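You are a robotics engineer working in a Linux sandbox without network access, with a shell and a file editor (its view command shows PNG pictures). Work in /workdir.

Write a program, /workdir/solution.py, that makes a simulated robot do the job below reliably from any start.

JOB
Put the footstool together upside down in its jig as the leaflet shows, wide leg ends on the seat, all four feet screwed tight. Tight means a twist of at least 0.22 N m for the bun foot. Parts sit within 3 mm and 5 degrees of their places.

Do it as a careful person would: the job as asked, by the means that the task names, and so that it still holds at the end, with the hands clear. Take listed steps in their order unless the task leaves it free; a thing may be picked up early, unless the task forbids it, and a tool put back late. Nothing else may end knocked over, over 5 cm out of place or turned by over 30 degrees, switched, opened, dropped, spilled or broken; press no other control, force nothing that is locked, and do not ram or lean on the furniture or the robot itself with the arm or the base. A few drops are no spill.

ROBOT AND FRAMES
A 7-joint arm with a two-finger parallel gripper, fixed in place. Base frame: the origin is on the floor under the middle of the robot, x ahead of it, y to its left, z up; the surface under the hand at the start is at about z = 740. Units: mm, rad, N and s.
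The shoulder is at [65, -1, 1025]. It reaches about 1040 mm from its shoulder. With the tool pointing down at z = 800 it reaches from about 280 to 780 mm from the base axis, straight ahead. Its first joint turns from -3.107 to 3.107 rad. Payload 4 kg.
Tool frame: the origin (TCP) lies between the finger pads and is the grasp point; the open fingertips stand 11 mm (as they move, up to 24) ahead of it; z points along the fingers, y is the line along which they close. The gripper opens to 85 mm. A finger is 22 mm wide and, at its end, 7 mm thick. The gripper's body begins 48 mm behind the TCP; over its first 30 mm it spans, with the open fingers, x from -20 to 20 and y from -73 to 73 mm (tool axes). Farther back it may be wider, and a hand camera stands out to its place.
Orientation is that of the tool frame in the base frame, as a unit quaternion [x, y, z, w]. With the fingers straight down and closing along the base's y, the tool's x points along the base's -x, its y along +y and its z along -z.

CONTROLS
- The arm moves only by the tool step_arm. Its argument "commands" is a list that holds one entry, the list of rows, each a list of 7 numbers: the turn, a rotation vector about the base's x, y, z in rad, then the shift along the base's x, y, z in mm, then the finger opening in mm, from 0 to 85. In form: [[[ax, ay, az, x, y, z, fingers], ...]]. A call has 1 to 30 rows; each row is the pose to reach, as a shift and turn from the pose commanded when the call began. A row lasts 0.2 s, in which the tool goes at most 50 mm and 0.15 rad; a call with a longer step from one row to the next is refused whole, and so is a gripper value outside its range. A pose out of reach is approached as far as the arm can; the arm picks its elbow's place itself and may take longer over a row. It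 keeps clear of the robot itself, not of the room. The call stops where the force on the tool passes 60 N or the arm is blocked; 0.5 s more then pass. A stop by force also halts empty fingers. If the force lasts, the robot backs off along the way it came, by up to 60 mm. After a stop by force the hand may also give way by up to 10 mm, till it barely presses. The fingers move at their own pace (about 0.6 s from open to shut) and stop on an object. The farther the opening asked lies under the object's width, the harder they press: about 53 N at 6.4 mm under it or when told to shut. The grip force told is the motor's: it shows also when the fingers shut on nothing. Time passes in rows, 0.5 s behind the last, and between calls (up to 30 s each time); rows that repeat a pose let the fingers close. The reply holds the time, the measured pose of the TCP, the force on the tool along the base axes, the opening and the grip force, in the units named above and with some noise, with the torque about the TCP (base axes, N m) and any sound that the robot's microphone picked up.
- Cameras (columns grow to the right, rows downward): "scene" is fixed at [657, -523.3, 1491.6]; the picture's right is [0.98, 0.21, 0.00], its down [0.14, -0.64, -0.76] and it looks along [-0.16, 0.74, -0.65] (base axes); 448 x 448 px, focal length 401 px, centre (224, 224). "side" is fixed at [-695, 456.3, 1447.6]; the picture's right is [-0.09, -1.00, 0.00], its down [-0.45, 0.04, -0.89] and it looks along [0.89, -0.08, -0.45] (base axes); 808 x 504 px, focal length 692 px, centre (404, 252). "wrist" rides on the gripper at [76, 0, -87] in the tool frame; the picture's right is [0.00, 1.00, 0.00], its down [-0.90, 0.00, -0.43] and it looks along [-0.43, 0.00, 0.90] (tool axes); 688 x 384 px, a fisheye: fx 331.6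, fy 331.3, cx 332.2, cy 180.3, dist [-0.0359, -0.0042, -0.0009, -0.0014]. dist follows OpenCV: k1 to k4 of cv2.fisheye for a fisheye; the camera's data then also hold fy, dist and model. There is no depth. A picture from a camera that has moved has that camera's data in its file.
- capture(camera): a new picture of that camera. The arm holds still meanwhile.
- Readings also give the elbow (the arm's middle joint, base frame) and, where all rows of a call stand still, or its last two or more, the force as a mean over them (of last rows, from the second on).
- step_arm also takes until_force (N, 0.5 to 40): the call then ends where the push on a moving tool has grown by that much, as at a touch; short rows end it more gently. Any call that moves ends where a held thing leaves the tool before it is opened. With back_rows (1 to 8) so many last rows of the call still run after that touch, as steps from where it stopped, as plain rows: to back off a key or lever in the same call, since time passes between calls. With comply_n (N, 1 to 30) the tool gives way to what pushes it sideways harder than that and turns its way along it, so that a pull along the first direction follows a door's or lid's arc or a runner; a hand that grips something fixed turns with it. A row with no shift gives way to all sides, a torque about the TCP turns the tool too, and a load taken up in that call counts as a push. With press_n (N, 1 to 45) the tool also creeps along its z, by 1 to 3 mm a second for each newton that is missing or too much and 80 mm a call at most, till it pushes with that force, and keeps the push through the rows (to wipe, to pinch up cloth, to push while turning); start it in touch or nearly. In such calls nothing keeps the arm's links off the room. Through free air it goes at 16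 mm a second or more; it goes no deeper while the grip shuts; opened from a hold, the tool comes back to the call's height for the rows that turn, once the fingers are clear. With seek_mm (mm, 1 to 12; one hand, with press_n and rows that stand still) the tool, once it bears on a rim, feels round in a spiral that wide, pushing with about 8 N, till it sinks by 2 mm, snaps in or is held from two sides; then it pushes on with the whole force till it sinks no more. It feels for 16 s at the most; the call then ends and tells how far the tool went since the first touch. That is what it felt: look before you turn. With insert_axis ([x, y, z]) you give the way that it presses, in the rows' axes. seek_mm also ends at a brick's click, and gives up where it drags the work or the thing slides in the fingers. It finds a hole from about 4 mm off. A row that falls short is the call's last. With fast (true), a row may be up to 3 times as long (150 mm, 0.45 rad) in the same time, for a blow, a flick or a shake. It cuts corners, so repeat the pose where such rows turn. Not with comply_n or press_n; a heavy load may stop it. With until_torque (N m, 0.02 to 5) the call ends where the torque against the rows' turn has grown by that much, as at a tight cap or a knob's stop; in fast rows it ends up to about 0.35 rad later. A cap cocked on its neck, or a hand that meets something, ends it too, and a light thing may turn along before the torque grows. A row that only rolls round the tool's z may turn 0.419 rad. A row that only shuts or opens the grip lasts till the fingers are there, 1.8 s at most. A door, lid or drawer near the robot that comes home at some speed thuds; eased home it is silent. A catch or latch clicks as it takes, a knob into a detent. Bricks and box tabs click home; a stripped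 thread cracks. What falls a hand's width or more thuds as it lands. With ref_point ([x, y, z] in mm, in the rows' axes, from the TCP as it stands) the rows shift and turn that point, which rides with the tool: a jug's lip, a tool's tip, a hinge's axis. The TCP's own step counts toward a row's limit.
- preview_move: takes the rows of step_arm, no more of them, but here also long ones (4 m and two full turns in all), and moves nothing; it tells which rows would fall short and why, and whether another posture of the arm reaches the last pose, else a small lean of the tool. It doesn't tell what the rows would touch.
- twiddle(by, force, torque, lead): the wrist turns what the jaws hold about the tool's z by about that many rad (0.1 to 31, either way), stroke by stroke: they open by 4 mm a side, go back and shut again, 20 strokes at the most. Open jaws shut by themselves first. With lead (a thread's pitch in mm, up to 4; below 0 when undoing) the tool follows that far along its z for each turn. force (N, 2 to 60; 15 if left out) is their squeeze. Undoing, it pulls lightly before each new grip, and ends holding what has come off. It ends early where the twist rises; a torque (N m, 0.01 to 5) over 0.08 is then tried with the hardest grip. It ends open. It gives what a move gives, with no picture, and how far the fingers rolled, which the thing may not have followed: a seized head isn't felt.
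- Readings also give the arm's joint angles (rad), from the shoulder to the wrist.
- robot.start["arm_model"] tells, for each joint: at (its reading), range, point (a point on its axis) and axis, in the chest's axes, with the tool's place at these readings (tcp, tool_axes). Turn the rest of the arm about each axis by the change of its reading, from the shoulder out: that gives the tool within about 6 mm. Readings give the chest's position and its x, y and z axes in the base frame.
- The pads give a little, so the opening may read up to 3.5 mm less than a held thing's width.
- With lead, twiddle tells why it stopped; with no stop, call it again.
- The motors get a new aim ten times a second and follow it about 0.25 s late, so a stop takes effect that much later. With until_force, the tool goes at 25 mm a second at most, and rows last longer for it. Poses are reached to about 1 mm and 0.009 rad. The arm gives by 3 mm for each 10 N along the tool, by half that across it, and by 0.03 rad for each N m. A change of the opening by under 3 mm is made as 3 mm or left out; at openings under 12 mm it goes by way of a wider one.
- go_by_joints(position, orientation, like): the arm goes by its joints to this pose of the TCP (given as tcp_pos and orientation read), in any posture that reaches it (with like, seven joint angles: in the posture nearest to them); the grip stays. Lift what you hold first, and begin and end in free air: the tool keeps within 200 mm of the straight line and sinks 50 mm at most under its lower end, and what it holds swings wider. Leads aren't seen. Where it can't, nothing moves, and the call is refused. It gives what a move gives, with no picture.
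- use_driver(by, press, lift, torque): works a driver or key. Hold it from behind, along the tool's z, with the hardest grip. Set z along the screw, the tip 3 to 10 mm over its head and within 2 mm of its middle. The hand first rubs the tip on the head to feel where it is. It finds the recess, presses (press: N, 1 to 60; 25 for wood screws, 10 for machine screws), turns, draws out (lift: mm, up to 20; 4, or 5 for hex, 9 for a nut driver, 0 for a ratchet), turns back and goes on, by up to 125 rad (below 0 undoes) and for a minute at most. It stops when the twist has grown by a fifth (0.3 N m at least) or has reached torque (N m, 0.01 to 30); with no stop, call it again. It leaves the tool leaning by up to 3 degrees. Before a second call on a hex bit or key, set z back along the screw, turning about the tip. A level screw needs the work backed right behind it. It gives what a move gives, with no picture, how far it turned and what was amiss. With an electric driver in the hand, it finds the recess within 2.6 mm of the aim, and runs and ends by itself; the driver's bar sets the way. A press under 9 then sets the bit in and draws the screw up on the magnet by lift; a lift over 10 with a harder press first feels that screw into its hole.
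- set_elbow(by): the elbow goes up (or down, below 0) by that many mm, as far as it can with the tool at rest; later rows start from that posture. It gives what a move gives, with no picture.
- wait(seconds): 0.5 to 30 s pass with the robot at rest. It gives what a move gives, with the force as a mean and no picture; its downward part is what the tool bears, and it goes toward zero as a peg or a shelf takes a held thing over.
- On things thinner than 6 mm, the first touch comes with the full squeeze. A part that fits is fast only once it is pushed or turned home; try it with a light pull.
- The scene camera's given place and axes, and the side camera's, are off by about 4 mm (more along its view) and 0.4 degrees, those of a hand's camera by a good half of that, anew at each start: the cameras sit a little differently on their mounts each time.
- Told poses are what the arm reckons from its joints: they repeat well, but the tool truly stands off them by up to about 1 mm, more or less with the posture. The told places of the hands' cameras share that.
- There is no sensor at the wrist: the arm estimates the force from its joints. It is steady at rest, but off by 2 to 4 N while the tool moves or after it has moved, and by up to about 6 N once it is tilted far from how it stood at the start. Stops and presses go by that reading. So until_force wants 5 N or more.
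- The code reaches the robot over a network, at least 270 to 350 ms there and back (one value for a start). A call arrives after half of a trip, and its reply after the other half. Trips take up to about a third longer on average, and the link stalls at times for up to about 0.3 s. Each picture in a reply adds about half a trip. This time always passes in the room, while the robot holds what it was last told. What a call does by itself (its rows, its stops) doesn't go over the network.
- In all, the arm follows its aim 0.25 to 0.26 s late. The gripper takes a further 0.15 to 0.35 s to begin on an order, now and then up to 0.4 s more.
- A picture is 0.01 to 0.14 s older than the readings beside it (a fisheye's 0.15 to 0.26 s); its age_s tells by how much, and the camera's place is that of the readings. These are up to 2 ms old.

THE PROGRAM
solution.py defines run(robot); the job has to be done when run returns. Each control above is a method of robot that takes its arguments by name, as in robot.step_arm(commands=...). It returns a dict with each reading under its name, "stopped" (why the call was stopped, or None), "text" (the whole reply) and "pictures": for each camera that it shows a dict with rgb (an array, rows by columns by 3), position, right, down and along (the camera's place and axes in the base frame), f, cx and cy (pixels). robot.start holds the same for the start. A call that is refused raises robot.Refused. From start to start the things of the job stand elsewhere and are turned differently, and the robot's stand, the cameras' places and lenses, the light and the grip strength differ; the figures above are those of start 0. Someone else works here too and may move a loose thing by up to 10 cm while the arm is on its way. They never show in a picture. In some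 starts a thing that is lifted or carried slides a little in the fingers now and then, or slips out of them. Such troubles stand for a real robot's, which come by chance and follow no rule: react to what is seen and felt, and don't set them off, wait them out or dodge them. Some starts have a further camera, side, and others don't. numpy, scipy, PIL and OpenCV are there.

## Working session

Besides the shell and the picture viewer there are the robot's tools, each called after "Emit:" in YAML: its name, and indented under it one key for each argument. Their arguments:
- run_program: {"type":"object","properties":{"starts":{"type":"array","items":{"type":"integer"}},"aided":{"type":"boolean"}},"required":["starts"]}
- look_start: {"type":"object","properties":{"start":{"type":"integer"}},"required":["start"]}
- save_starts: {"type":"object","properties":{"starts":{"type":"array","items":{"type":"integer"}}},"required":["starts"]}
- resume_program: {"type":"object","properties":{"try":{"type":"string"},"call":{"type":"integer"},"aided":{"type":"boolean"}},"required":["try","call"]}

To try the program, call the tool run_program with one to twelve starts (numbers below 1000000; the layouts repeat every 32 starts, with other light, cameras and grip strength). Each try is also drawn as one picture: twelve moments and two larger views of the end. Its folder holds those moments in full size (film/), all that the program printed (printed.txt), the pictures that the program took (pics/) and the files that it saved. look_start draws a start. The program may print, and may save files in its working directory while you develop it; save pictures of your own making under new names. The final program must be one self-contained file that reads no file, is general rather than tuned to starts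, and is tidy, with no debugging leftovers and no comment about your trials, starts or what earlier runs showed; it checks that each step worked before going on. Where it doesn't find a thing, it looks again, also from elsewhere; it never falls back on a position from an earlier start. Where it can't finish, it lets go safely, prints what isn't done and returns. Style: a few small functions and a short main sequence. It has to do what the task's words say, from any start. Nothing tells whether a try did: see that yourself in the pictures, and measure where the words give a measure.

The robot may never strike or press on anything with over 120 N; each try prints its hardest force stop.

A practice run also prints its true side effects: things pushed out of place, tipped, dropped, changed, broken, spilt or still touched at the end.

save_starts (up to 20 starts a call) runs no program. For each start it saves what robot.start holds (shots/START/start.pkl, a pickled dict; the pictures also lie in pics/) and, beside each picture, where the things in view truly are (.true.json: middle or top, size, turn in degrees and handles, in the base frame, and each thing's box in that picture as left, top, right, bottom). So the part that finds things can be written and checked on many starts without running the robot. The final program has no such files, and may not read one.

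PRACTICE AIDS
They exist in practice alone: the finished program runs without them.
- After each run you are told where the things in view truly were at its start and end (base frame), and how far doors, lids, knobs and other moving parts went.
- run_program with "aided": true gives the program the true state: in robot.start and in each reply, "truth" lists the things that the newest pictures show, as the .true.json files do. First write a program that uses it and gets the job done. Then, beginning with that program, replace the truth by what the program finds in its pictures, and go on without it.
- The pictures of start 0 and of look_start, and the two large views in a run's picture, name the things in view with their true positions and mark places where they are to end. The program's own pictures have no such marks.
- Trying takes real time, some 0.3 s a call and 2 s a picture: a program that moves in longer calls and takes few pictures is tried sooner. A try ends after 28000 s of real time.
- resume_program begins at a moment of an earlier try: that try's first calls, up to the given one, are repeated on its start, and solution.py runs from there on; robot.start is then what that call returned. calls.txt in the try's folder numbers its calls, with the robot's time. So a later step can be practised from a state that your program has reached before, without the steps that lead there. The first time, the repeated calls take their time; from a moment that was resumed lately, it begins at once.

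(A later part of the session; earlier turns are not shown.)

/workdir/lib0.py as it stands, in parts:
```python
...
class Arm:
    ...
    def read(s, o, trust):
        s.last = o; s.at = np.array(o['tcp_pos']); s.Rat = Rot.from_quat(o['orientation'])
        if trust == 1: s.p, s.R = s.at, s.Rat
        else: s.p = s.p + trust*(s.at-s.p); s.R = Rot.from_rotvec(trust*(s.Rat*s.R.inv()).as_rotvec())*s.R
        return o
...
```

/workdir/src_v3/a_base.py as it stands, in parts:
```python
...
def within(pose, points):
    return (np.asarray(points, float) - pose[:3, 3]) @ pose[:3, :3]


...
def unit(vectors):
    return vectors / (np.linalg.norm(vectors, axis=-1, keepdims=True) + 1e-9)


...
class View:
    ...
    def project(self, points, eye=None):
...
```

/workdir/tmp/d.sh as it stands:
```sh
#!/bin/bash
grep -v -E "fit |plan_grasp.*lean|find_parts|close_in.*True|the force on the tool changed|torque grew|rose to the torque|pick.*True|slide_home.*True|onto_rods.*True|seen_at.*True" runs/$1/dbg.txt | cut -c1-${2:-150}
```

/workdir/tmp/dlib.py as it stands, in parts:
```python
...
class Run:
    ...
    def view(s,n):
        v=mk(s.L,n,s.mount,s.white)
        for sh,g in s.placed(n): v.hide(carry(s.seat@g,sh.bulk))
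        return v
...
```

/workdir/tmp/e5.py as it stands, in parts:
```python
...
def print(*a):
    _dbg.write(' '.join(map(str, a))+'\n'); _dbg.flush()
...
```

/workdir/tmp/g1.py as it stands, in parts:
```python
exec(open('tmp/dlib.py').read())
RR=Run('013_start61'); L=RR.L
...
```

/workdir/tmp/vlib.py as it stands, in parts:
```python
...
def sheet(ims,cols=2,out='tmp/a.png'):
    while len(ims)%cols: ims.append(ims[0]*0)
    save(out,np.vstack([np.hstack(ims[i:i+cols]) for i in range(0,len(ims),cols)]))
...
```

Emit:
run_program:
  starts: [65,99,101,104,105,107,113,115,117,118,122,124]

```text
start 65: the program ran to its end; ended at 661 s after 264 calls; force stops 0; side effects: none; picture: runs/018_start65/film.png
truly, at the start (base frame, mm): turned stool leg middle [321.0, 127.0, 807.0], turned 28.0 degrees; turned stool leg middle [579.0, 151.0, 807.0], turned -3.0 degrees; turned stool leg middle [315.0, 240.0, 807.0], turned 116.0 degrees; turned stool leg middle [561.0, 223.0, 807.0], turned -39.0 degrees; notched stretcher middle [450.0, -325.0, 760.0], turned 0.0 degrees; notched stretcher middle [450.0, -390.0, 760.0], turned 0.0 degrees; bun foot middle [321.0, -468.0, 766.0], turned -26.0 degrees; bun foot middle [409.0, -449.0, 766.0], turned -156.0 degrees; bun foot middle [376.0, -548.0, 766.0], turned 45.0 degrees; bun foot middle [500.0, -498.0, 766.0], turned 78.0 degrees; padded stool top middle [460.0, -130.0, 850.0], turned -90.0 degrees; stool jig middle [430.0, -130.0, 761.0], turned -90.0 degrees; footstool leaflet middle [764.0, -155.0, 873.0], turned -80.0 degrees
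truly, at the end (base frame, mm): turned stool leg middle [537.0, -209.0, 863.0], turned -29.0 degrees; turned stool leg middle [539.0, -52.0, 863.0], turned -21.0 degrees; turned stool leg middle [381.0, -206.0, 863.0], turned 43.0 degrees; turned stool leg middle [384.0, -49.0, 863.0], turned -79.0 degrees; notched stretcher middle [461.0, -129.0, 926.0], turned -46.0 degrees; notched stretcher middle [461.0, -129.0, 926.0], turned 44.0 degrees; bun foot middle [537.0, -209.0, 948.0], turned -34.0 degrees; bun foot middle [381.0, -206.0, 948.0], turned -132.0 degrees; bun foot middle [540.0, -53.0, 948.0], turned 103.0 degrees; bun foot middle [384.0, -50.0, 948.0], turned 104.0 degrees; padded stool top middle [460.0, -129.0, 850.0], turned -91.0 degrees; stool jig middle [430.0, -130.0, 761.0], turned -90.0 degrees
The footstool is assembled and its feet are tight.

start 99: the program ran to its end; ended at 704 s after 279 calls; force stops 0; side effects: none; picture: runs/018_start99/film.png
truly, at the start (base frame, mm): turned stool leg middle [288.0, 409.0, 807.0], turned -12.0 degrees; turned stool leg middle [346.0, 523.0, 807.0], turned -133.0 degrees; turned stool leg middle [190.0, 338.0, 807.0], turned 153.0 degrees; turned stool leg middle [375.0, 469.0, 807.0], turned -141.0 degrees; notched stretcher middle [619.0, 88.0, 760.0], turned 45.0 degrees; notched stretcher middle [665.0, 42.0, 760.0], turned 45.0 degrees; bun foot middle [657.0, -62.0, 766.0], turned -171.0 degrees; bun foot middle [781.0, -132.0, 754.0], turned 179.0 degrees; bun foot middle [717.0, -10.0, 766.0], turned -86.0 degrees; bun foot middle [814.0, -54.0, 766.0], turned 149.0 degrees; padded stool top middle [488.0, 233.0, 850.0], turned -45.0 degrees; stool jig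 middle [467.0, 212.0, 761.0], turned -45.0 degrees; footstool leaflet middle [619.0, 496.0, 873.0], turned -46.0 degrees
truly, at the end (base frame, mm): turned stool leg middle [486.0, 123.0, 863.0], turned -59.0 degrees; turned stool leg middle [376.0, 236.0, 863.0], turned -165.0 degrees; turned stool leg middle [598.0, 233.0, 863.0], turned 114.0 degrees; turned stool leg middle [489.0, 345.0, 863.0], turned -155.0 degrees; notched stretcher middle [488.0, 234.0, 926.0], turned -1.0 degrees; notched stretcher middle [488.0, 235.0, 926.0], turned 89.0 degrees; bun foot middle [598.0, 233.0, 948.0], turned -166.0 degrees; bun foot middle [489.0, 345.0, 948.0], turned -113.0 degrees; bun foot middle [486.0, 124.0, 948.0], turned -74.0 degrees; bun foot middle [377.0, 236.0, 948.0], turned -178.0 degrees; padded stool top middle [487.0, 234.0, 850.0], turned -46.0 degrees; stool jig middle [467.0, 212.0, 761.0], turned -45.0 degrees
The footstool is assembled and its feet are tight.

start 101: the program ran to its end; ended at 448 s after 194 calls; force stops 0; side effects: none; picture: runs/018_start101/film.png
truly, at the start (base frame, mm): turned stool leg middle [279.0, 431.0, 807.0], turned -122.0 degrees; turned stool leg middle [418.0, 597.0, 807.0], turned 161.0 degrees; turned stool leg middle [239.0, 481.0, 807.0], turned -157.0 degrees; turned stool leg middle [383.0, 675.0, 807.0], turned 111.0 degrees; notched stretcher middle [654.0, 195.0, 760.0], turned 45.0 degrees; notched stretcher middle [700.0, 149.0, 760.0], turned 45.0 degrees; bun foot middle [718.0, 9.0, 766.0], turned 131.0 degrees; bun foot middle [649.0, -48.0, 766.0], turned -142.0 degrees; bun foot middle [774.0, 117.0, 766.0], turned -45.0 degrees; bun foot middle [898.0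, 176.0, 766.0], turned -31.0 degrees; padded stool top middle [523.0, 340.0, 850.0], turned -45.0 degrees; stool jig middle [502.0, 318.0, 761.0], turned -45.0 degrees
truly, at the end (base frame, mm): turned stool leg middle [687.0, 463.0, 795.0], turned 77.0 degrees; turned stool leg middle [523.0, 229.0, 863.0], turned 132.0 degrees; turned stool leg middle [634.0, 339.0, 863.0], turned 163.0 degrees; turned stool leg middle [523.0, 450.0, 863.0], turned 91.0 degrees; notched stretcher middle [654.0, 195.0, 760.0], turned 45.0 degrees; notched stretcher middle [700.0, 149.0, 760.0], turned 45.0 degrees; bun foot middle [718.0, 9.0, 766.0], turned 131.0 degrees; bun foot middle [649.0, -48.0, 766.0], turned -142.0 degrees; bun foot middle [774.0, 117.0, 766.0], turned -45.0 degrees; bun foot middle [898.0, 176.0, 766.0], turned -31.0 degrees; padded stool top middle [523.0, 339.0, 850.0], turned -45.0 degrees; stool jig middle [502.0, 318.0, 761.0], turned -45.0 degrees
Not done: setting the legs on their rods, and what follows it.

start 104: the program ran to its end; ended at 730 s after 287 calls; force stops 0; side effects: none; picture: runs/018_start104/film.png
truly, at the start (base frame, mm): turned stool leg middle [204.0, 308.0, 807.0], turned -2.0 degrees; turned stool leg middle [343.0, 426.0, 807.0], turned -91.0 degrees; turned stool leg middle [166.0, 443.0, 807.0], turned -164.0 degrees; turned stool leg middle [423.0, 476.0, 807.0], turned -72.0 degrees; notched stretcher middle [619.0, 89.0, 760.0], turned 45.0 degrees; notched stretcher middle [665.0, 43.0, 760.0], turned 45.0 degrees; bun foot middle [622.0, -166.0, 766.0], turned -48.0 degrees; bun foot middle [644.0, -81.0, 766.0], turned 46.0 degrees; bun foot middle [786.0, -43.0, 766.0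], turned 22.0 degrees; bun foot middle [845.0, 70.0, 766.0], turned -169.0 degrees; padded stool top middle [488.0, 234.0, 850.0], turned -45.0 degrees; stool jig middle [467.0, 212.0, 761.0], turned -45.0 degrees; footstool leaflet middle [636.0, 493.0, 873.0], turned -48.0 degrees
truly, at the end (base frame, mm): turned stool leg middle [599.0, 231.0, 863.0], turned -38.0 degrees; turned stool leg middle [485.0, 123.0, 863.0], turned -133.0 degrees; turned stool leg middle [489.0, 343.0, 863.0], turned 165.0 degrees; turned stool leg middle [377.0, 236.0, 863.0], turned -95.0 degrees; notched stretcher middle [488.0, 233.0, 926.0], turned -1.0 degrees; notched stretcher middle [487.0, 234.0, 926.0], turned 89.0 degrees; bun foot middle [377.0, 236.0, 948.0], turned -4.0 degrees; bun foot middle [490.0, 344.0, 948.0], turned 90.0 degrees; bun foot middle [598.0, 232.0, 948.0], turned 25.0 degrees; bun foot middle [485.0, 124.0, 948.0], turned -164.0 degrees; padded stool top middle [488.0, 234.0, 850.0], turned -46.0 degrees; stool jig middle [467.0, 212.0, 761.0], turned -45.0 degrees
The footstool is assembled and its feet are tight.

start 105: the program ran to its end; ended at 818 s after 324 calls; force stops 0; side effects: none; picture: runs/018_start105/film.png
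truly, at the start (base frame, mm): turned stool leg middle [377.0, 350.0, 807.0], turned -103.0 degrees; turned stool leg middle [547.0, 205.0, 807.0], turned 23.0 degrees; turned stool leg middle [338.0, 280.0, 807.0], turned -35.0 degrees; turned stool leg middle [491.0, 269.0, 807.0], turned -99.0 degrees; notched stretcher middle [450.0, -225.0, 760.0], turned 0.0 degrees; notched stretcher middle [450.0, -290.0, 760.0], turned 0.0 degrees; bun foot middle [293.0, -362.0, 766.0], turned 146.0 degrees; bun foot middle [375.0, -501.0, 754.0], turned 93.0 degrees; bun foot middle [269.0, -282.0, 766.0], turned 45.0 degrees; bun foot middle [561.0, -444.0, 766.0], turned -100.0 degrees; padded stool top middle [460.0, -30.0, 850.0], turned -90.0 degrees; stool jig middle [430.0, -30.0, 761.0], turned -90.0 degrees; footstool leaflet middle [745.0, 61.0, 873.0], turned -87.0 degrees
truly, at the end (base frame, mm): turned stool leg middle [382.0, 50.0, 863.0], turned -94.0 degrees; turned stool leg middle [380.0, -107.0, 863.0], turned -15.0 degrees; turned stool leg middle [537.0, -108.0, 863.0], turned -94.0 degrees; turned stool leg middle [538.0, 48.0, 863.0], turned -132.0 degrees; notched stretcher middle [460.0, -30.0, 926.0], turned -45.0 degrees; notched stretcher middle [460.0, -29.0, 926.0], turned 45.0 degrees; bun foot middle [381.0, -106.0, 948.0], turned -176.0 degrees; bun foot middle [538.0, 48.0, 948.0], turned 153.0 degrees; bun foot middle [537.0, -108.0, 948.0], turned 48.0 degrees; bun foot middle [382.0, 49.0, 948.0], turned -47.0 degrees; padded stool top middle [459.0, -29.0, 850.0], turned -91.0 degrees; stool jig middle [430.0, -30.0, 761.0], turned -90.0 degrees; footstool leaflet middle [745.0, 61.0, 873.0], turned -87.0 degrees
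The footstool is assembled and its feet are tight.

start 107: the program ran to its end; ended at 866 s after 347 calls; force stops 0; side effects: none; picture: runs/018_start107/film.png
truly, at the start (base frame, mm): turned stool leg middle [145.0, 524.0, 807.0], turned -159.0 degrees; turned stool leg middle [360.0, 636.0, 807.0], turned 73.0 degrees; turned stool leg middle [249.0, 475.0, 807.0], turned -125.0 degrees; turned stool leg middle [365.0, 522.0, 807.0], turned 92.0 degrees; notched stretcher middle [619.0, 159.0, 760.0], turned 45.0 degrees; notched stretcher middle [665.0, 113.0, 760.0], turned 45.0 degrees; bun foot middle [602.0, -47.0, 766.0], turned 165.0 degrees; bun foot middle [754.0, -25.0, 766.0], turned 129.0 degrees; bun foot middle [701.0, 21.0, 766.0], turned 10.0 degrees; bun foot middle [871.0, 116.0, 766.0], turned 80.0 degrees; padded stool top middle [488.0, 304.0, 850.0], turned -45.0 degrees; stool jig middle [467.0, 283.0, 761.0], turned -45.0 degrees
truly, at the end (base frame, mm): turned stool leg middle [375.0, 304.0, 863.0], turned 171.0 degrees; turned stool leg middle [486.0, 415.0, 863.0], turned 57.0 degrees; turned stool leg middle [596.0, 303.0, 863.0], turned -164.0 degrees; turned stool leg middle [485.0, 193.0, 863.0], turned 63.0 degrees; notched stretcher middle [486.0, 304.0, 926.0], turned 0.0 degrees; notched stretcher middle [485.0, 305.0, 926.0], turned 90.0 degrees; bun foot middle [486.0, 194.0, 948.0], turned -163.0 degrees; bun foot middle [486.0, 414.0, 948.0], turned 170.0 degrees; bun foot middle [596.0, 304.0, 948.0], turned 5.0 degrees; bun foot middle [375.0, 304.0, 948.0], turned 108.0 degrees; padded stool top middle [486.0, 304.0, 850.0], turned -45.0 degrees; stool jig middle [467.0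, 283.0, 761.0], turned -45.0 degrees; footstool leaflet middle [656.0, 512.0, 873.0], turned -46.0 degrees
The footstool is assembled and its feet are tight.

start 113: the program ran to its end; ended at 783 s after 293 calls; force stops 0; side effects: none; picture: runs/018_start113/film.png
truly, at the start (base frame, mm): turned stool leg middle [179.0, 541.0, 807.0], turned -36.0 degrees; turned stool leg middle [320.0, 486.0, 807.0], turned 139.0 degrees; turned stool leg middle [120.0, 478.0, 807.0], turned -64.0 degrees; turned stool leg middle [274.0, 559.0, 807.0], turned -161.0 degrees; notched stretcher middle [583.0, 124.0, 760.0], turned 45.0 degrees; notched stretcher middle [629.0, 78.0, 760.0], turned 45.0 degrees; bun foot middle [691.0, -24.0, 766.0], turned 12.0 degrees; bun foot middle [535.0, -109.0, 766.0], turned -163.0 degrees; bun foot middle [646.0, -104.0, 766.0], turned 126.0 degrees; bun foot middle [807.0, 96.0, 766.0], turned 62.0 degrees; padded stool top middle [452.0, 269.0, 850.0], turned -45.0 degrees; stool jig middle [431.0, 248.0, 761.0], turned -45.0 degrees
truly, at the end (base frame, mm): turned stool leg middle [451.0, 160.0, 863.0], turned -99.0 degrees; turned stool leg middle [452.0, 380.0, 863.0], turned 121.0 degrees; turned stool leg middle [562.0, 269.0, 863.0], turned -117.0 degrees; turned stool leg middle [341.0, 270.0, 863.0], turned 174.0 degrees; notched stretcher middle [452.0, 270.0, 926.0], turned 0.0 degrees; notched stretcher middle [452.0, 270.0, 926.0], turned 90.0 degrees; bun foot middle [452.0, 380.0, 948.0], turned 53.0 degrees; bun foot middle [451.0, 160.0, 948.0], turned -135.0 degrees; bun foot middle [562.0, 269.0, 948.0], turned 135.0 degrees; bun foot middle [341.0, 270.0, 948.0], turned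 86.0 degrees; padded stool top middle [451.0, 270.0, 850.0], turned -45.0 degrees; stool jig middle [431.0, 248.0, 761.0], turned -45.0 degrees
The footstool is assembled and its feet are tight.

start 115: the program ran to its end; ended at 685 s after 280 calls; force stops 0; side effects: none; picture: runs/018_start115/film.png
truly, at the start (base frame, mm): turned stool leg middle [165.0, 342.0, 807.0], turned -108.0 degrees; turned stool leg middle [385.0, 544.0, 807.0], turned -91.0 degrees; turned stool leg middle [256.0, 400.0, 807.0], turned 48.0 degrees; turned stool leg middle [332.0, 460.0, 807.0], turned -139.0 degrees; notched stretcher middle [619.0, 88.0, 760.0], turned 45.0 degrees; notched stretcher middle [665.0, 42.0, 760.0], turned 45.0 degrees; bun foot middle [687.0, -25.0, 766.0], turned -166.0 degrees; bun foot middle [578.0, -125.0, 766.0], turned -21.0 degrees; bun foot middle [677.0, -144.0, 766.0], turned 135.0 degrees; bun foot middle [793.0, -38.0, 766.0], turned 105.0 degrees
truly, at the end (base frame, mm): turned stool leg middle [485.0, 123.0, 863.0], turned -166.0 degrees; turned stool leg middle [377.0, 235.0, 863.0], turned -137.0 degrees; turned stool leg middle [597.0, 232.0, 863.0], turned 17.0 degrees; turned stool leg middle [488.0, 344.0, 863.0], turned -154.0 degrees; notched stretcher middle [487.0, 233.0, 926.0], turned -1.0 degrees; notched stretcher middle [487.0, 234.0, 926.0], turned 89.0 degrees; bun foot middle [597.0, 232.0, 948.0], turned -157.0 degrees; bun foot middle [485.0, 123.0, 948.0], turned 8.0 degrees; bun foot middle [488.0, 344.0, 948.0], turned -172.0 degrees; bun foot middle [376.0, 235.0, 948.0], turned 128.0 degrees; padded stool top middle [486.0, 233.0, 850.0], turned -46.0 degrees;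 stool jig middle [467.0, 212.0, 761.0], turned -45.0 degrees
The footstool is assembled and its feet are tight.

start 117: the program ran to its end; ended at 704 s after 280 calls; force stops 0; side effects: none; picture: runs/018_start117/film.png
truly, at the start (base frame, mm): turned stool leg middle [121.0, 591.0, 807.0], turned -22.0 degrees; turned stool leg middle [320.0, 627.0, 807.0], turned -55.0 degrees; turned stool leg middle [100.0, 496.0, 807.0], turned -152.0 degrees; turned stool leg middle [261.0, 601.0, 807.0], turned -45.0 degrees; notched stretcher middle [583.0, 195.0, 760.0], turned 45.0 degrees; notched stretcher middle [629.0, 149.0, 760.0], turned 45.0 degrees; bun foot middle [598.0, -29.0, 766.0], turned -167.0 degrees; bun foot middle [489.0, 22.0, 766.0], turned -116.0 degrees; bun foot middle [689.0, -17.0, 766.0], turned -86.0 degrees; bun foot middle [789.0, 60.0, 766.0], turned 54.0 degrees
truly, at the end (base frame, mm): turned stool leg middle [451.0, 230.0, 863.0], turned -77.0 degrees; turned stool leg middle [342.0, 340.0, 863.0], turned -78.0 degrees; turned stool leg middle [562.0, 340.0, 863.0], turned 153.0 degrees; turned stool leg middle [452.0, 450.0, 863.0], turned -72.0 degrees; notched stretcher middle [452.0, 340.0, 926.0], turned 0.0 degrees; notched stretcher middle [452.0, 340.0, 926.0], turned 90.0 degrees; bun foot middle [562.0, 339.0, 948.0], turned 175.0 degrees; bun foot middle [451.0, 229.0, 948.0], turned -107.0 degrees; bun foot middle [452.0, 450.0, 948.0], turned -43.0 degrees; bun foot middle [342.0, 340.0, 948.0], turned 75.0 degrees; padded stool top middle [452.0, 340.0, 850.0], turned -45.0 degrees; stool jig middle [431.0, 318.0, 761.0], turned -45.0 degrees
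The footstool is assembled and its feet are tight.

start 118: the program ran to its end; ended at 721 s after 289 calls; force stops 0; side effects: none; picture: runs/018_start118/film.png
truly, at the start (base frame, mm): turned stool leg middle [55.0, 526.0, 807.0], turned 165.0 degrees; turned stool leg middle [275.0, 558.0, 807.0], turned -174.0 degrees; turned stool leg middle [173.0, 511.0, 807.0], turned -28.0 degrees; turned stool leg middle [357.0, 620.0, 807.0], turned 16.0 degrees; notched stretcher middle [548.0, 230.0, 760.0], turned 45.0 degrees; notched stretcher middle [594.0, 184.0, 760.0], turned 45.0 degrees; bun foot middle [727.0, 7.0, 754.0], turned 49.0 degrees; bun foot middle [600.0, 50.0, 766.0], turned 104.0 degrees; bun foot middle [466.0, 42.0, 766.0], turned 174.0 degrees; bun foot middle [769.0, 106.0, 766.0], turned -147.0 degrees; padded stool top middle [417.0, 375.0, 850.0], turned -45.0 degrees; stool jig middle [396.0, 354.0, 761.0], turned -45.0 degrees
truly, at the end (base frame, mm): turned stool leg middle [416.0, 484.0, 863.0], turned 142.0 degrees; turned stool leg middle [525.0, 373.0, 863.0], turned 162.0 degrees; turned stool leg middle [414.0, 264.0, 863.0], turned -72.0 degrees; turned stool leg middle [304.0, 375.0, 863.0], turned 11.0 degrees; notched stretcher middle [415.0, 374.0, 926.0], turned 0.0 degrees; notched stretcher middle [415.0, 374.0, 926.0], turned 90.0 degrees; bun foot middle [415.0, 485.0, 948.0], turned 103.0 degrees; bun foot middle [414.0, 264.0, 948.0], turned 124.0 degrees; bun foot middle [525.0, 374.0, 948.0], turned -174.0 degrees; bun foot middle [304.0, 375.0, 948.0], turned -98.0 degrees; padded stool top middle [415.0, 375.0, 850.0], turned -45.0 degrees; stool jig middle [396.0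, 354.0, 761.0], turned -45.0 degrees
The footstool is assembled and its feet are tight.

start 122: the program ran to its end; ended at 728 s after 274 calls; force stops 0; side effects: none; picture: runs/018_start122/film.png
truly, at the start (base frame, mm): turned stool leg middle [68.0, 604.0, 807.0], turned -104.0 degrees; turned stool leg middle [284.0, 614.0, 807.0], turned -31.0 degrees; turned stool leg middle [63.0, 458.0, 807.0], turned -25.0 degrees; turned stool leg middle [234.0, 690.0, 807.0], turned -89.0 degrees; notched stretcher middle [513.0, 195.0, 760.0], turned 45.0 degrees; notched stretcher middle [559.0, 149.0, 760.0], turned 45.0 degrees; bun foot middle [567.0, 2.0, 766.0], turned -126.0 degrees; bun foot middle [405.0, 32.0, 766.0], turned -175.0 degrees; bun foot middle [668.0, -44.0, 754.0], turned -121.0 degrees; bun foot middle [739.0, 151.0, 766.0], turned -69.0 degrees; padded stool top middle [382.0, 340.0, 850.0], turned -45.0 degrees; stool jig middle [360.0, 318.0, 761.0], turned -45.0 degrees
truly, at the end (base frame, mm): turned stool leg middle [379.0, 230.0, 863.0], turned -164.0 degrees; turned stool leg middle [383.0, 449.0, 863.0], turned -43.0 degrees; turned stool leg middle [491.0, 337.0, 863.0], turned -70.0 degrees; turned stool leg middle [271.0, 342.0, 863.0], turned -107.0 degrees; notched stretcher middle [381.0, 340.0, 926.0], turned -1.0 degrees; notched stretcher middle [381.0, 339.0, 926.0], turned 89.0 degrees; bun foot middle [491.0, 338.0, 948.0], turned -117.0 degrees; bun foot middle [383.0, 450.0, 948.0], turned -141.0 degrees; bun foot middle [379.0, 230.0, 948.0], turned -95.0 degrees; bun foot middle [271.0, 342.0, 948.0], turned -27.0 degrees; padded stool top middle [381.0, 340.0, 850.0],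 turned -46.0 degrees; stool jig middle [360.0, 319.0, 761.0], turned -45.0 degrees
The footstool is assembled and its feet are tight.

start 124: the program ran to its end; ended at 708 s after 273 calls; force stops 0; side effects: none; picture: runs/018_start124/film.png
truly, at the start (base frame, mm): turned stool leg middle [294.0, 521.0, 807.0], turned -78.0 degrees; turned stool leg middle [375.0, 598.0, 807.0], turned 125.0 degrees; turned stool leg middle [197.0, 376.0, 807.0], turned 48.0 degrees; turned stool leg middle [307.0, 617.0, 807.0], turned 118.0 degrees; notched stretcher middle [619.0, 159.0, 760.0], turned 45.0 degrees; notched stretcher middle [665.0, 113.0, 760.0], turned 45.0 degrees; bun foot middle [582.0, -77.0, 766.0], turned 83.0 degrees; bun foot middle [675.0, -90.0, 766.0], turned -108.0 degrees; bun foot middle [739.0, 82.0, 766.0], turned -45.0 degrees; bun foot middle [821.0, 46.0, 766.0], turned -59.0 degrees; padded stool top middle [488.0, 304.0, 850.0], turned -45.0 degrees; stool jig middle [467.0, 283.0, 761.0], turned -45.0 degrees
truly, at the end (base frame, mm): turned stool leg middle [486.0, 415.0, 863.0], turned -99.0 degrees; turned stool leg middle [488.0, 194.0, 863.0], turned 93.0 degrees; turned stool leg middle [598.0, 305.0, 863.0], turned 8.0 degrees; turned stool leg middle [377.0, 304.0, 863.0], turned 95.0 degrees; notched stretcher middle [488.0, 305.0, 926.0], turned 0.0 degrees; notched stretcher middle [488.0, 305.0, 926.0], turned 90.0 degrees; bun foot middle [488.0, 195.0, 948.0], turned 121.0 degrees; bun foot middle [598.0, 306.0, 948.0], turned -106.0 degrees; bun foot middle [487.0, 415.0, 948.0], turned -8.0 degrees; bun foot middle [377.0, 304.0, 948.0], turned -31.0 degrees; padded stool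 top middle [487.0, 305.0, 850.0], turned -45.0 degrees; stool jig middle [467.0, 283.0, 761.0], turned -45.0 degrees
The footstool is assembled and its feet are tight.
```

```bash
cd /workdir && grep -v "      fit" runs/018_start101/dbg.txt | cut -c1-200; for r in runs/018_*; do [ $r = runs/018_start101 ] && continue; echo == $r; tmp/d.sh $(basename $r) | grep -v -E "install .*True|screw .*True|find_seat|withdraw|\] end|it sank|plan_grasp stretcher" ; done
```

```text
[13 t28] find_seat  -> True (1.9s)
[15 t33] find_parts [522.96 339.18 808.  ] -> leg[417. 597. 807.] up1.00 q0.99; leg[280. 432. 807.] up1.00 q0.92; leg[382. 673. 807.] up1.00 q0.92; leg[239. 482. 807.] up1.00 q0.91 (2.9s)
[15 t33] plan_grasp leg[280. 432. 807.] up1.00 q0.92 -> lean 0.15 roll -0.00 pitch 0.15 z 49 open 54 (0.0s)
[17 t38] find_parts [522.96 339.18 808.  ] -> leg[240. 481. 807.] up1.00 q0.98; leg[279. 431. 807.] up1.00 q0.90 (1.5s)
[17 t38] plan_grasp leg[279. 431. 807.] up1.00 q0.90 -> lean 0.15 roll 0.00 pitch 0.15 z 49 open 54 (0.0s)
[23 t47] close_in leg[279. 431. 807.] up1.00 q0.90 -> True (0.2s)
[23 t47] pick leg[280. 432. 807.] up1.00 q0.92 -> True (1.7s)
[24 t52]    stop: stopped in row 16: the held thing left the tool; the commanded pose is [602.0, 357.7, 1096.4] [-1.7, -1.7, -1.7]
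[24 t52]    NOTE heard thud
[24 t52] onto_rods UPSET the part slipped out
[28 t58] withdraw  -> None (0.0s)
[29 t60] recover  -> None (0.0s)
[35 t68] seen_at leg -> False (0.2s)
[37 t71] find_parts [522.96 339.18 808.  ] -> stretcher[700. 150. 760.] up1.00 q0.93; stretcher[654. 196. 760.] up1.00 q0.93; leg[240. 479. 807.] up1.00 q0.92; leg[419. 594. 807.] up1.00 q0.80; foot[7
[37 t71] plan_grasp leg[240. 479. 807.] up1.00 q0.92 -> lean 0.15 roll 0.01 pitch 0.15 z 49 open 54 (0.0s)
[39 t80] find_parts [522.96 339.18 808.  ] -> leg[239. 481. 807.] up1.00 q0.99 (1.0s)
[39 t80] plan_grasp leg[239. 481. 807.] up1.00 q0.99 -> lean 0.15 roll 0.00 pitch 0.15 z 49 open 54 (0.0s)
[45 t90] close_in leg[239. 481. 807.] up1.00 q0.99 -> True (0.2s)
[45 t90] pick leg[240. 479. 807.] up1.00 q0.92 -> True (1.4s)
[53 t103] onto_rods [ 78. -78.  55.] -> True (0.5s)
[54 t105]    stop: stopped in row 5: the force on the tool changed by as much as was aske [633.4, 340.2, 1032.4] [0.4, -1.0, -2.7]
[55 t106]    stop: stopped in row 3: the force on the tool changed by as much as was aske [633.5, 340.2, 1032.4] [-1.2, -0.8, -1.2]
[58 t118] slide_home [ 78. -78.  55.] -> True (0.1s)
[58 t118] install leg -> True (13.1s)
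[58 t118] plan_grasp leg[419. 594. 807.] up1.00 q0.80 -> lean 0.00 roll 0.00 pitch 0.00 z 49 open 54 (0.0s)
[61 t122] find_parts [523.73 339.45 808.  ] -> leg[419. 597. 807.] up1.00 q0.96; leg[384. 673. 807.] up1.00 q0.96 (1.6s)
[61 t122] plan_grasp leg[419. 597. 807.] up1.00 q0.96 -> lean 0.00 roll 0.00 pitch 0.00 z 49 open 54 (0.0s)
[67 t131] close_in leg[419. 597. 807.] up1.00 q0.96 -> True (0.2s)
[67 t131] pick leg[419. 594. 807.] up1.00 q0.80 -> True (2.0s)
[74 t140] onto_rods [-78. -78.  55.] -> True (0.5s)
[76 t148] slide_home [-78. -78.  55.] -> True (0.0s)
[76 t148] install leg -> True (2.4s)
[76 t148] plan_grasp leg[384. 673. 807.] up1.00 q0.96 -> lean 0.15 roll 0.00 pitch 0.15 z 49 open 54 (0.0s)
[79 t154] find_parts [522.8  338.52 808.  ] -> leg[383. 674. 807.] up1.00 q0.93 (0.4s)
[79 t154] plan_grasp leg[383. 674. 807.] up1.00 q0.93 -> lean 0.15 roll 0.00 pitch 0.15 z 49 open 54 (0.0s)
[85 t161] close_in leg[383. 674. 807.] up1.00 q0.93 -> True (0.2s)
[85 t161] pick leg[384. 673. 807.] up1.00 q0.96 -> True (0.8s)
[92 t170] onto_rods [78. 78. 55.] -> True (0.4s)
[94 t179] slide_home [78. 78. 55.] -> True (0.0s)
[94 t179] install leg -> True (1.2s)
[96 t181] find_parts [523.09 339.5  808.  ] ->  (1.4s)
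[98 t185] find_parts [523.09 339.5  808.  ] ->  (1.3s)
[100 t190] find_parts [523.09 339.5  808.  ] ->  (0.4s)
[103 t196] find_parts [523.09 339.5  808.  ] ->  (0.8s)
[105 t200] find_parts [523.09 339.5  808.  ] -> stretcher[699. 150. 760.] up1.00 q0.93; stretcher[653. 195. 760.] up1.00 q0.93; foot[774. 116. 766.] up1.00 q0.92 (5.2s)
[107 t209] find_parts [523.09 339.5  808.  ] ->  (0.3s)
[109 t213] find_parts [523.09 339.5  808.  ] -> stretcher[652. 195. 760.] up1.00 q0.94; stretcher[698. 149. 760.] up1.00 q0.93 (2.4s)
[111 t218] find_parts [523.09 339.5  808.  ] -> stretcher[654. 197. 760.] up1.00 q0.92; stretcher[700. 151. 760.] up1.00 q0.77 (2.8s)
[113 t224] find_parts [523.09 339.5  808.  ] -> stretcher[654. 195. 760.] up1.00 q0.76; stretcher[701. 150. 757.] up1.00 q0.70; foot[774. 117. 766.] up1.00 q0.93; foot[718.   8. 766.] up1.00 q0.92; fo
[115 t233] find_parts [523.09 339.5  808.  ] -> stretcher[698. 148. 760.] up1.00 q0.84; stretcher[653. 193. 760.] up1.00 q0.70; foot[718.   9. 766.] up1.00 q0.95; foot[774. 117. 766.] up1.00 q0.89; fo
[117 t240] find_parts [523.09 339.5  808.  ] -> stretcher[701. 149. 760.] up1.00 q0.94; stretcher[655. 195. 760.] up1.00 q0.78; foot[898. 177. 766.] up1.00 q0.90; foot[774. 118. 766.] up1.00 q0.89; fo
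[119 t247] find_parts [523.09 339.5  808.  ] -> stretcher[701. 149. 760.] up1.00 q0.90; foot[897. 176. 766.] up1.00 q0.95; stretcher[654. 194. 760.] up1.00 q0.61; foot[774. 117. 766.] up1.00 q0.87 (3.
[122 t253] find_parts [523.09 339.5  808.  ] -> foot[898. 176. 766.] up1.00 q0.97 (1.4s)
[124 t259] find_parts [523.09 339.5  808.  ] ->  (1.4s)
[128 t265] find_parts [523.09 339.5  808.  ] ->  (0.9s)
[130 t270] find_parts [523.09 339.5  808.  ] -> foot[668. 452. 763.] up0.28 q0.56 (0.9s)
[132 t274] find_parts [523.09 339.5  808.  ] ->  (0.9s)
[134 t279] find_parts [523.09 339.5  808.  ] -> stretcher[698. 149. 760.] up1.00 q0.69; stretcher[651. 194. 760.] up1.00 q0.61 (3.8s)
[137 t287] find_parts [523.09 339.5  808.  ] ->  (0.3s)
[139 t292] find_parts [523.09 339.5  808.  ] -> stretcher[652. 196. 760.] up1.00 q0.89; stretcher[698. 150. 760.] up1.00 q0.87 (4.0s)
[141 t298] find_parts [523.09 339.5  808.  ] -> stretcher[699. 150. 760.] up1.00 q0.83; foot[722. 278. 775.] up0.72 q0.68 (2.7s)
[143 t304] find_parts [523.09 339.5  808.  ] -> stretcher[700. 149. 760.] up1.00 q0.92; stretcher[654. 195. 760.] up1.00 q0.90; foot[898. 175. 766.] up1.00 q0.95; foot[719.   8. 766.] up1.00 q0.95; fo
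[145 t314] find_parts [523.09 339.5  808.  ] ->  (1.3s)
[147 t317] find_parts [523.09 339.5  808.  ] ->  (1.3s)
[149 t322] find_parts [523.09 339.5  808.  ] ->  (0.5s)
[151 t325] find_parts [523.09 339.5  808.  ] ->  (0.9s)
[153 t330] find_parts [523.09 339.5  808.  ] -> stretcher[699. 150. 760.] up1.00 q0.93; stretcher[653. 196. 760.] up1.00 q0.93; foot[774. 117. 766.] up1.00 q0.91 (4.8s)
[155 t338] find_parts [523.09 339.5  808.  ] ->  (0.3s)
[157 t342] find_parts [523.09 339.5  808.  ] -> stretcher[651. 194. 760.] up1.00 q0.95; stretcher[697. 149. 760.] up1.00 q0.94 (2.2s)
[159 t347] find_parts [523.09 339.5  808.  ] -> stretcher[654. 197. 760.] up1.00 q0.86; stretcher[700. 152. 760.] up1.00 q0.78 (3.6s)
[161 t353] find_parts [523.09 339.5  808.  ] -> stretcher[653. 196. 760.] up1.00 q0.79; stretcher[701. 151. 757.] up1.00 q0.68; foot[773. 117. 766.] up1.00 q0.93; foot[718.   8. 766.] up1.00 q0.92; fo
[163 t361] find_parts [523.09 339.5  808.  ] -> stretcher[699. 148. 760.] up1.00 q0.92; stretcher[653. 193. 760.] up1.00 q0.71; foot[718.   9. 766.] up1.00 q0.94; foot[773. 117. 766.] up1.00 q0.88; fo
[165 t368] find_parts [523.09 339.5  808.  ] -> stretcher[700. 149. 760.] up1.00 q0.92; stretcher[654. 194. 760.] up1.00 q0.74; foot[897. 176. 766.] up1.00 q0.91; foot[774. 117. 766.] up1.00 q0.89; fo
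[167 t377] find_parts [523.09 339.5  808.  ] -> stretcher[699. 150. 760.] up1.00 q0.78; foot[898. 176. 766.] up1.00 q0.94; foot[774. 117. 766.] up1.00 q0.85 (3.8s)
[169 t383] find_parts [523.09 339.5  808.  ] -> foot[897. 176. 766.] up1.00 q0.96; leg[753. 202. 780.] up-0.25 q0.65 (1.7s)
[169 t383] plan_grasp leg[753. 202. 780.] up-0.25 q0.65 -> lean 0.31 roll 0.54 pitch 1.65 z -47 open 61 (0.0s)
[171 t389] find_parts [523.09 339.5  808.  ] -> stretcher[700. 149. 760.] up1.00 q0.89; stretcher[679. 218. 760.] up1.00 q0.79; foot[774. 116. 766.] up1.00 q0.95 (1.7s)
[171 t389] pick leg[753. 202. 780.] up-0.25 q0.65 -> False (1.8s)
[173 t395] find_parts [523.09 339.5  808.  ] ->  (1.3s)
[175 t399] find_parts [523.09 339.5  808.  ] ->  (0.9s)
[177 t402] find_parts [523.09 339.5  808.  ] ->  (0.7s)
[179 t405] find_parts [523.09 339.5  808.  ] ->  (1.0s)
[181 t410] find_parts [523.09 339.5  808.  ] -> stretcher[699. 148. 760.] up1.00 q0.70 (5.0s)
[183 t418] find_parts [523.09 339.5  808.  ] ->  (0.4s)
[185 t423] find_parts [523.09 339.5  808.  ] -> stretcher[656. 199. 760.] up1.00 q0.91; stretcher[701. 152. 760.] up1.00 q0.87 (2.8s)
[187 t429] find_parts [523.09 339.5  808.  ] -> stretcher[700. 150. 760.] up1.00 q0.80; foot[720. 279. 775.] up0.68 q0.69; foot[657. 219. 776.] up0.63 q0.58; foot[669. 453. 761.] up-0.15 q0.55 (2.6s)
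[189 t434] find_parts [523.09 339.5  808.  ] -> stretcher[700. 149. 760.] up1.00 q0.92; stretcher[653. 195. 760.] up1.00 q0.90; foot[718.   8. 766.] up1.00 q0.95; foot[898. 175. 766.] up1.00 q0.94; fo
[189 t434] install leg -> False (115.8s)
[193 t447] withdraw  -> None (0.0s)
[194 t448] recover  -> None (0.0s)
[194 t448] end
== runs/018_start104
[97 t186]    stop: stopped in row 4: the held thing left the tool; the commanded pose is  [651.0, 121.0, 920.0] [0.0, 1.1, 1.4]
[97 t186] onto_rods UPSET the part slipped out
[102 t194] recover  -> None (0.0s)
[107 t201] seen_at stretcher -> False (0.1s)
[287 t730] recover  -> None (0.0s)
== runs/018_start105
[41 t83]    stop: stopped in row 4: the held thing left the tool; the commanded pose is  [376.8, 350.8, 1024.9] [-0.3, 0.5, -1.5]
[41 t83] onto_rods UPSET the part slipped out
[46 t91] recover  -> None (0.0s)
[50 t98] seen_at leg -> False (0.2s)
[98 t196] park  -> None (0.7s)
[111 t223] park  -> None (0.3s)
[324 t817] recover  -> None (0.0s)
== runs/018_start107
[42 t84]    stop: stopped in row 12: the held thing left the tool; the commanded pose is [363.3, 396.5, 1057.0] [-0.9, 1.0, -1.7]
[42 t84]    NOTE heard thud
[42 t84] onto_rods UPSET the part slipped out
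[47 t91] recover  -> None (0.0s)
[51 t98] seen_at leg -> False (0.2s)
[102 t201] park  -> None (0.2s)
[115 t228] park  -> None (0.4s)
[302 t738] plan_grasp foot[866. 115. 754.] up1.00 q0.71 -> None (0.1s)
[302 t738] pick foot[869. 116. 766.] up1.00 q0.90 -> False (0.8s)
[347 t866] recover  -> None (0.0s)
== runs/018_start113
[227 t574] seen_at foot -> False (0.2s)
[227 t574] screw [ 78.  78. 145.] -> False (0.6s)
[251 t655] close_in foot[808.  97. 766.] up1.00 q0.90 -> False (0.1s)
[293 t782] recover  -> None (0.0s)
== runs/018_start115
[103 t183] pick stretcher[665.  42. 760.] up1.00 q0.91 -> False (3.1s)
[280 t684] recover  -> None (0.0s)
== runs/018_start117
[280 t704] recover  -> None (0.0s)
== runs/018_start118
[24 t50]    stop: stopped in row 5: the held thing left the tool; the commanded pose is  [54.0, 525.7, 1031.8] [-1.8, -0.7, -0.2]
[24 t50] onto_rods UPSET the part slipped out
[29 t58] recover  -> None (0.0s)
[33 t64] seen_at leg -> False (0.2s)
[152 t281] close_in foot[464.  43. 766.] up1.00 q0.89 -> False (0.1s)
[289 t721] recover  -> None (0.0s)
== runs/018_start122
[274 t728] recover  -> None (0.0s)
== runs/018_start124
[273 t708] recover  -> None (0.0s)
== runs/018_start65
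[264 t660] recover  -> None (0.0s)
== runs/018_start99
[59 t115]    stop: stopped in row 4: the held thing left the tool; the commanded pose is  [375.3, 470.4, 1021.0] [0.8, 1.2, -1.0]
[59 t115] onto_rods UPSET the part slipped out
[64 t123] recover  -> None (0.0s)
[68 t128] seen_at leg -> False (0.1s)
[279 t704] recover  -> None (0.0s)
```

View /workdir/runs/018_start101/film.png

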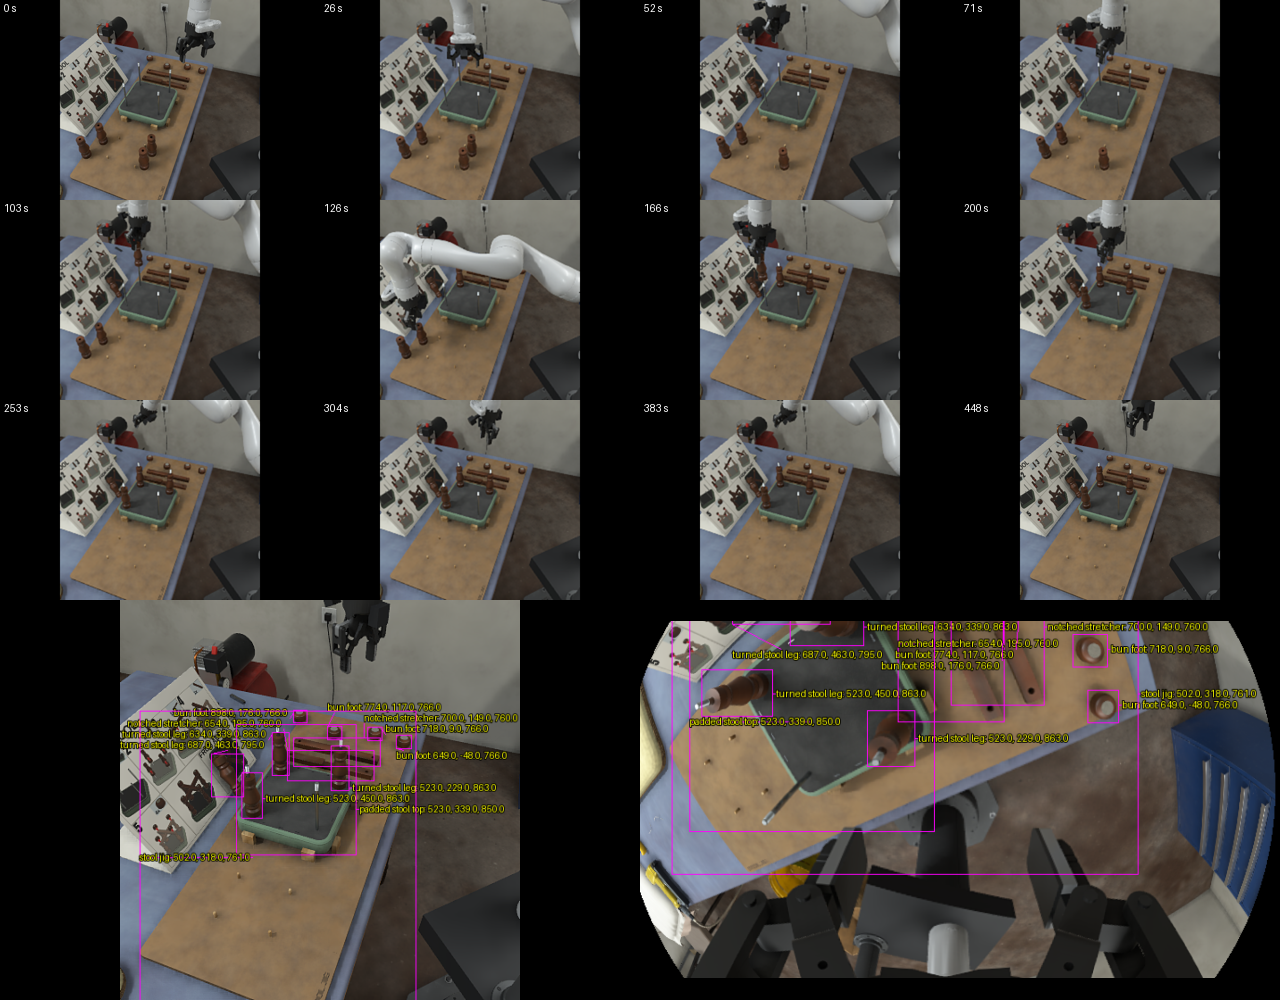

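```bash
cd /workdir && cat > tmp/h3.py <<'EOF'
exec(open('tmp/dlib.py').read())
R=Run('018_start101'); P=np.array([687,463,795.]); ims=[]
print(within(R.seat,P))
for n in R.finds:
    v=R.view(n); px=v.project(P); d=unit(v.eye[:3,3]-P)[2]
    if 20<px[0]<668 and 20<px[1]<364 and n>30:
        x,y=px.round().astype(int); im=cv2.copyMakeBorder(v.lens['rgb'],70,70,70,70,0)[y:y+140,x:x+140]
        im=cv2.resize((255*(im/255)**.7).astype('u1'),None,fx=2.3,fy=2.3,interpolation=cv2.INTER_CUBIC)
        cv2.putText(im,f'{n} s{d:.2f} d{np.linalg.norm(v.eye[:3,3]-P):.0f} h{v.hidden[y,x]:.0f}',(5,15),0,.5,(255,255,0),1); ims.append(im)
print(len(ims)); sheet(ims[:16],4)
EOF
OMP_NUM_THREADS=1 python tmp/h3.py
```

```text
[203.55 -28.43 -13.  ]
37
```

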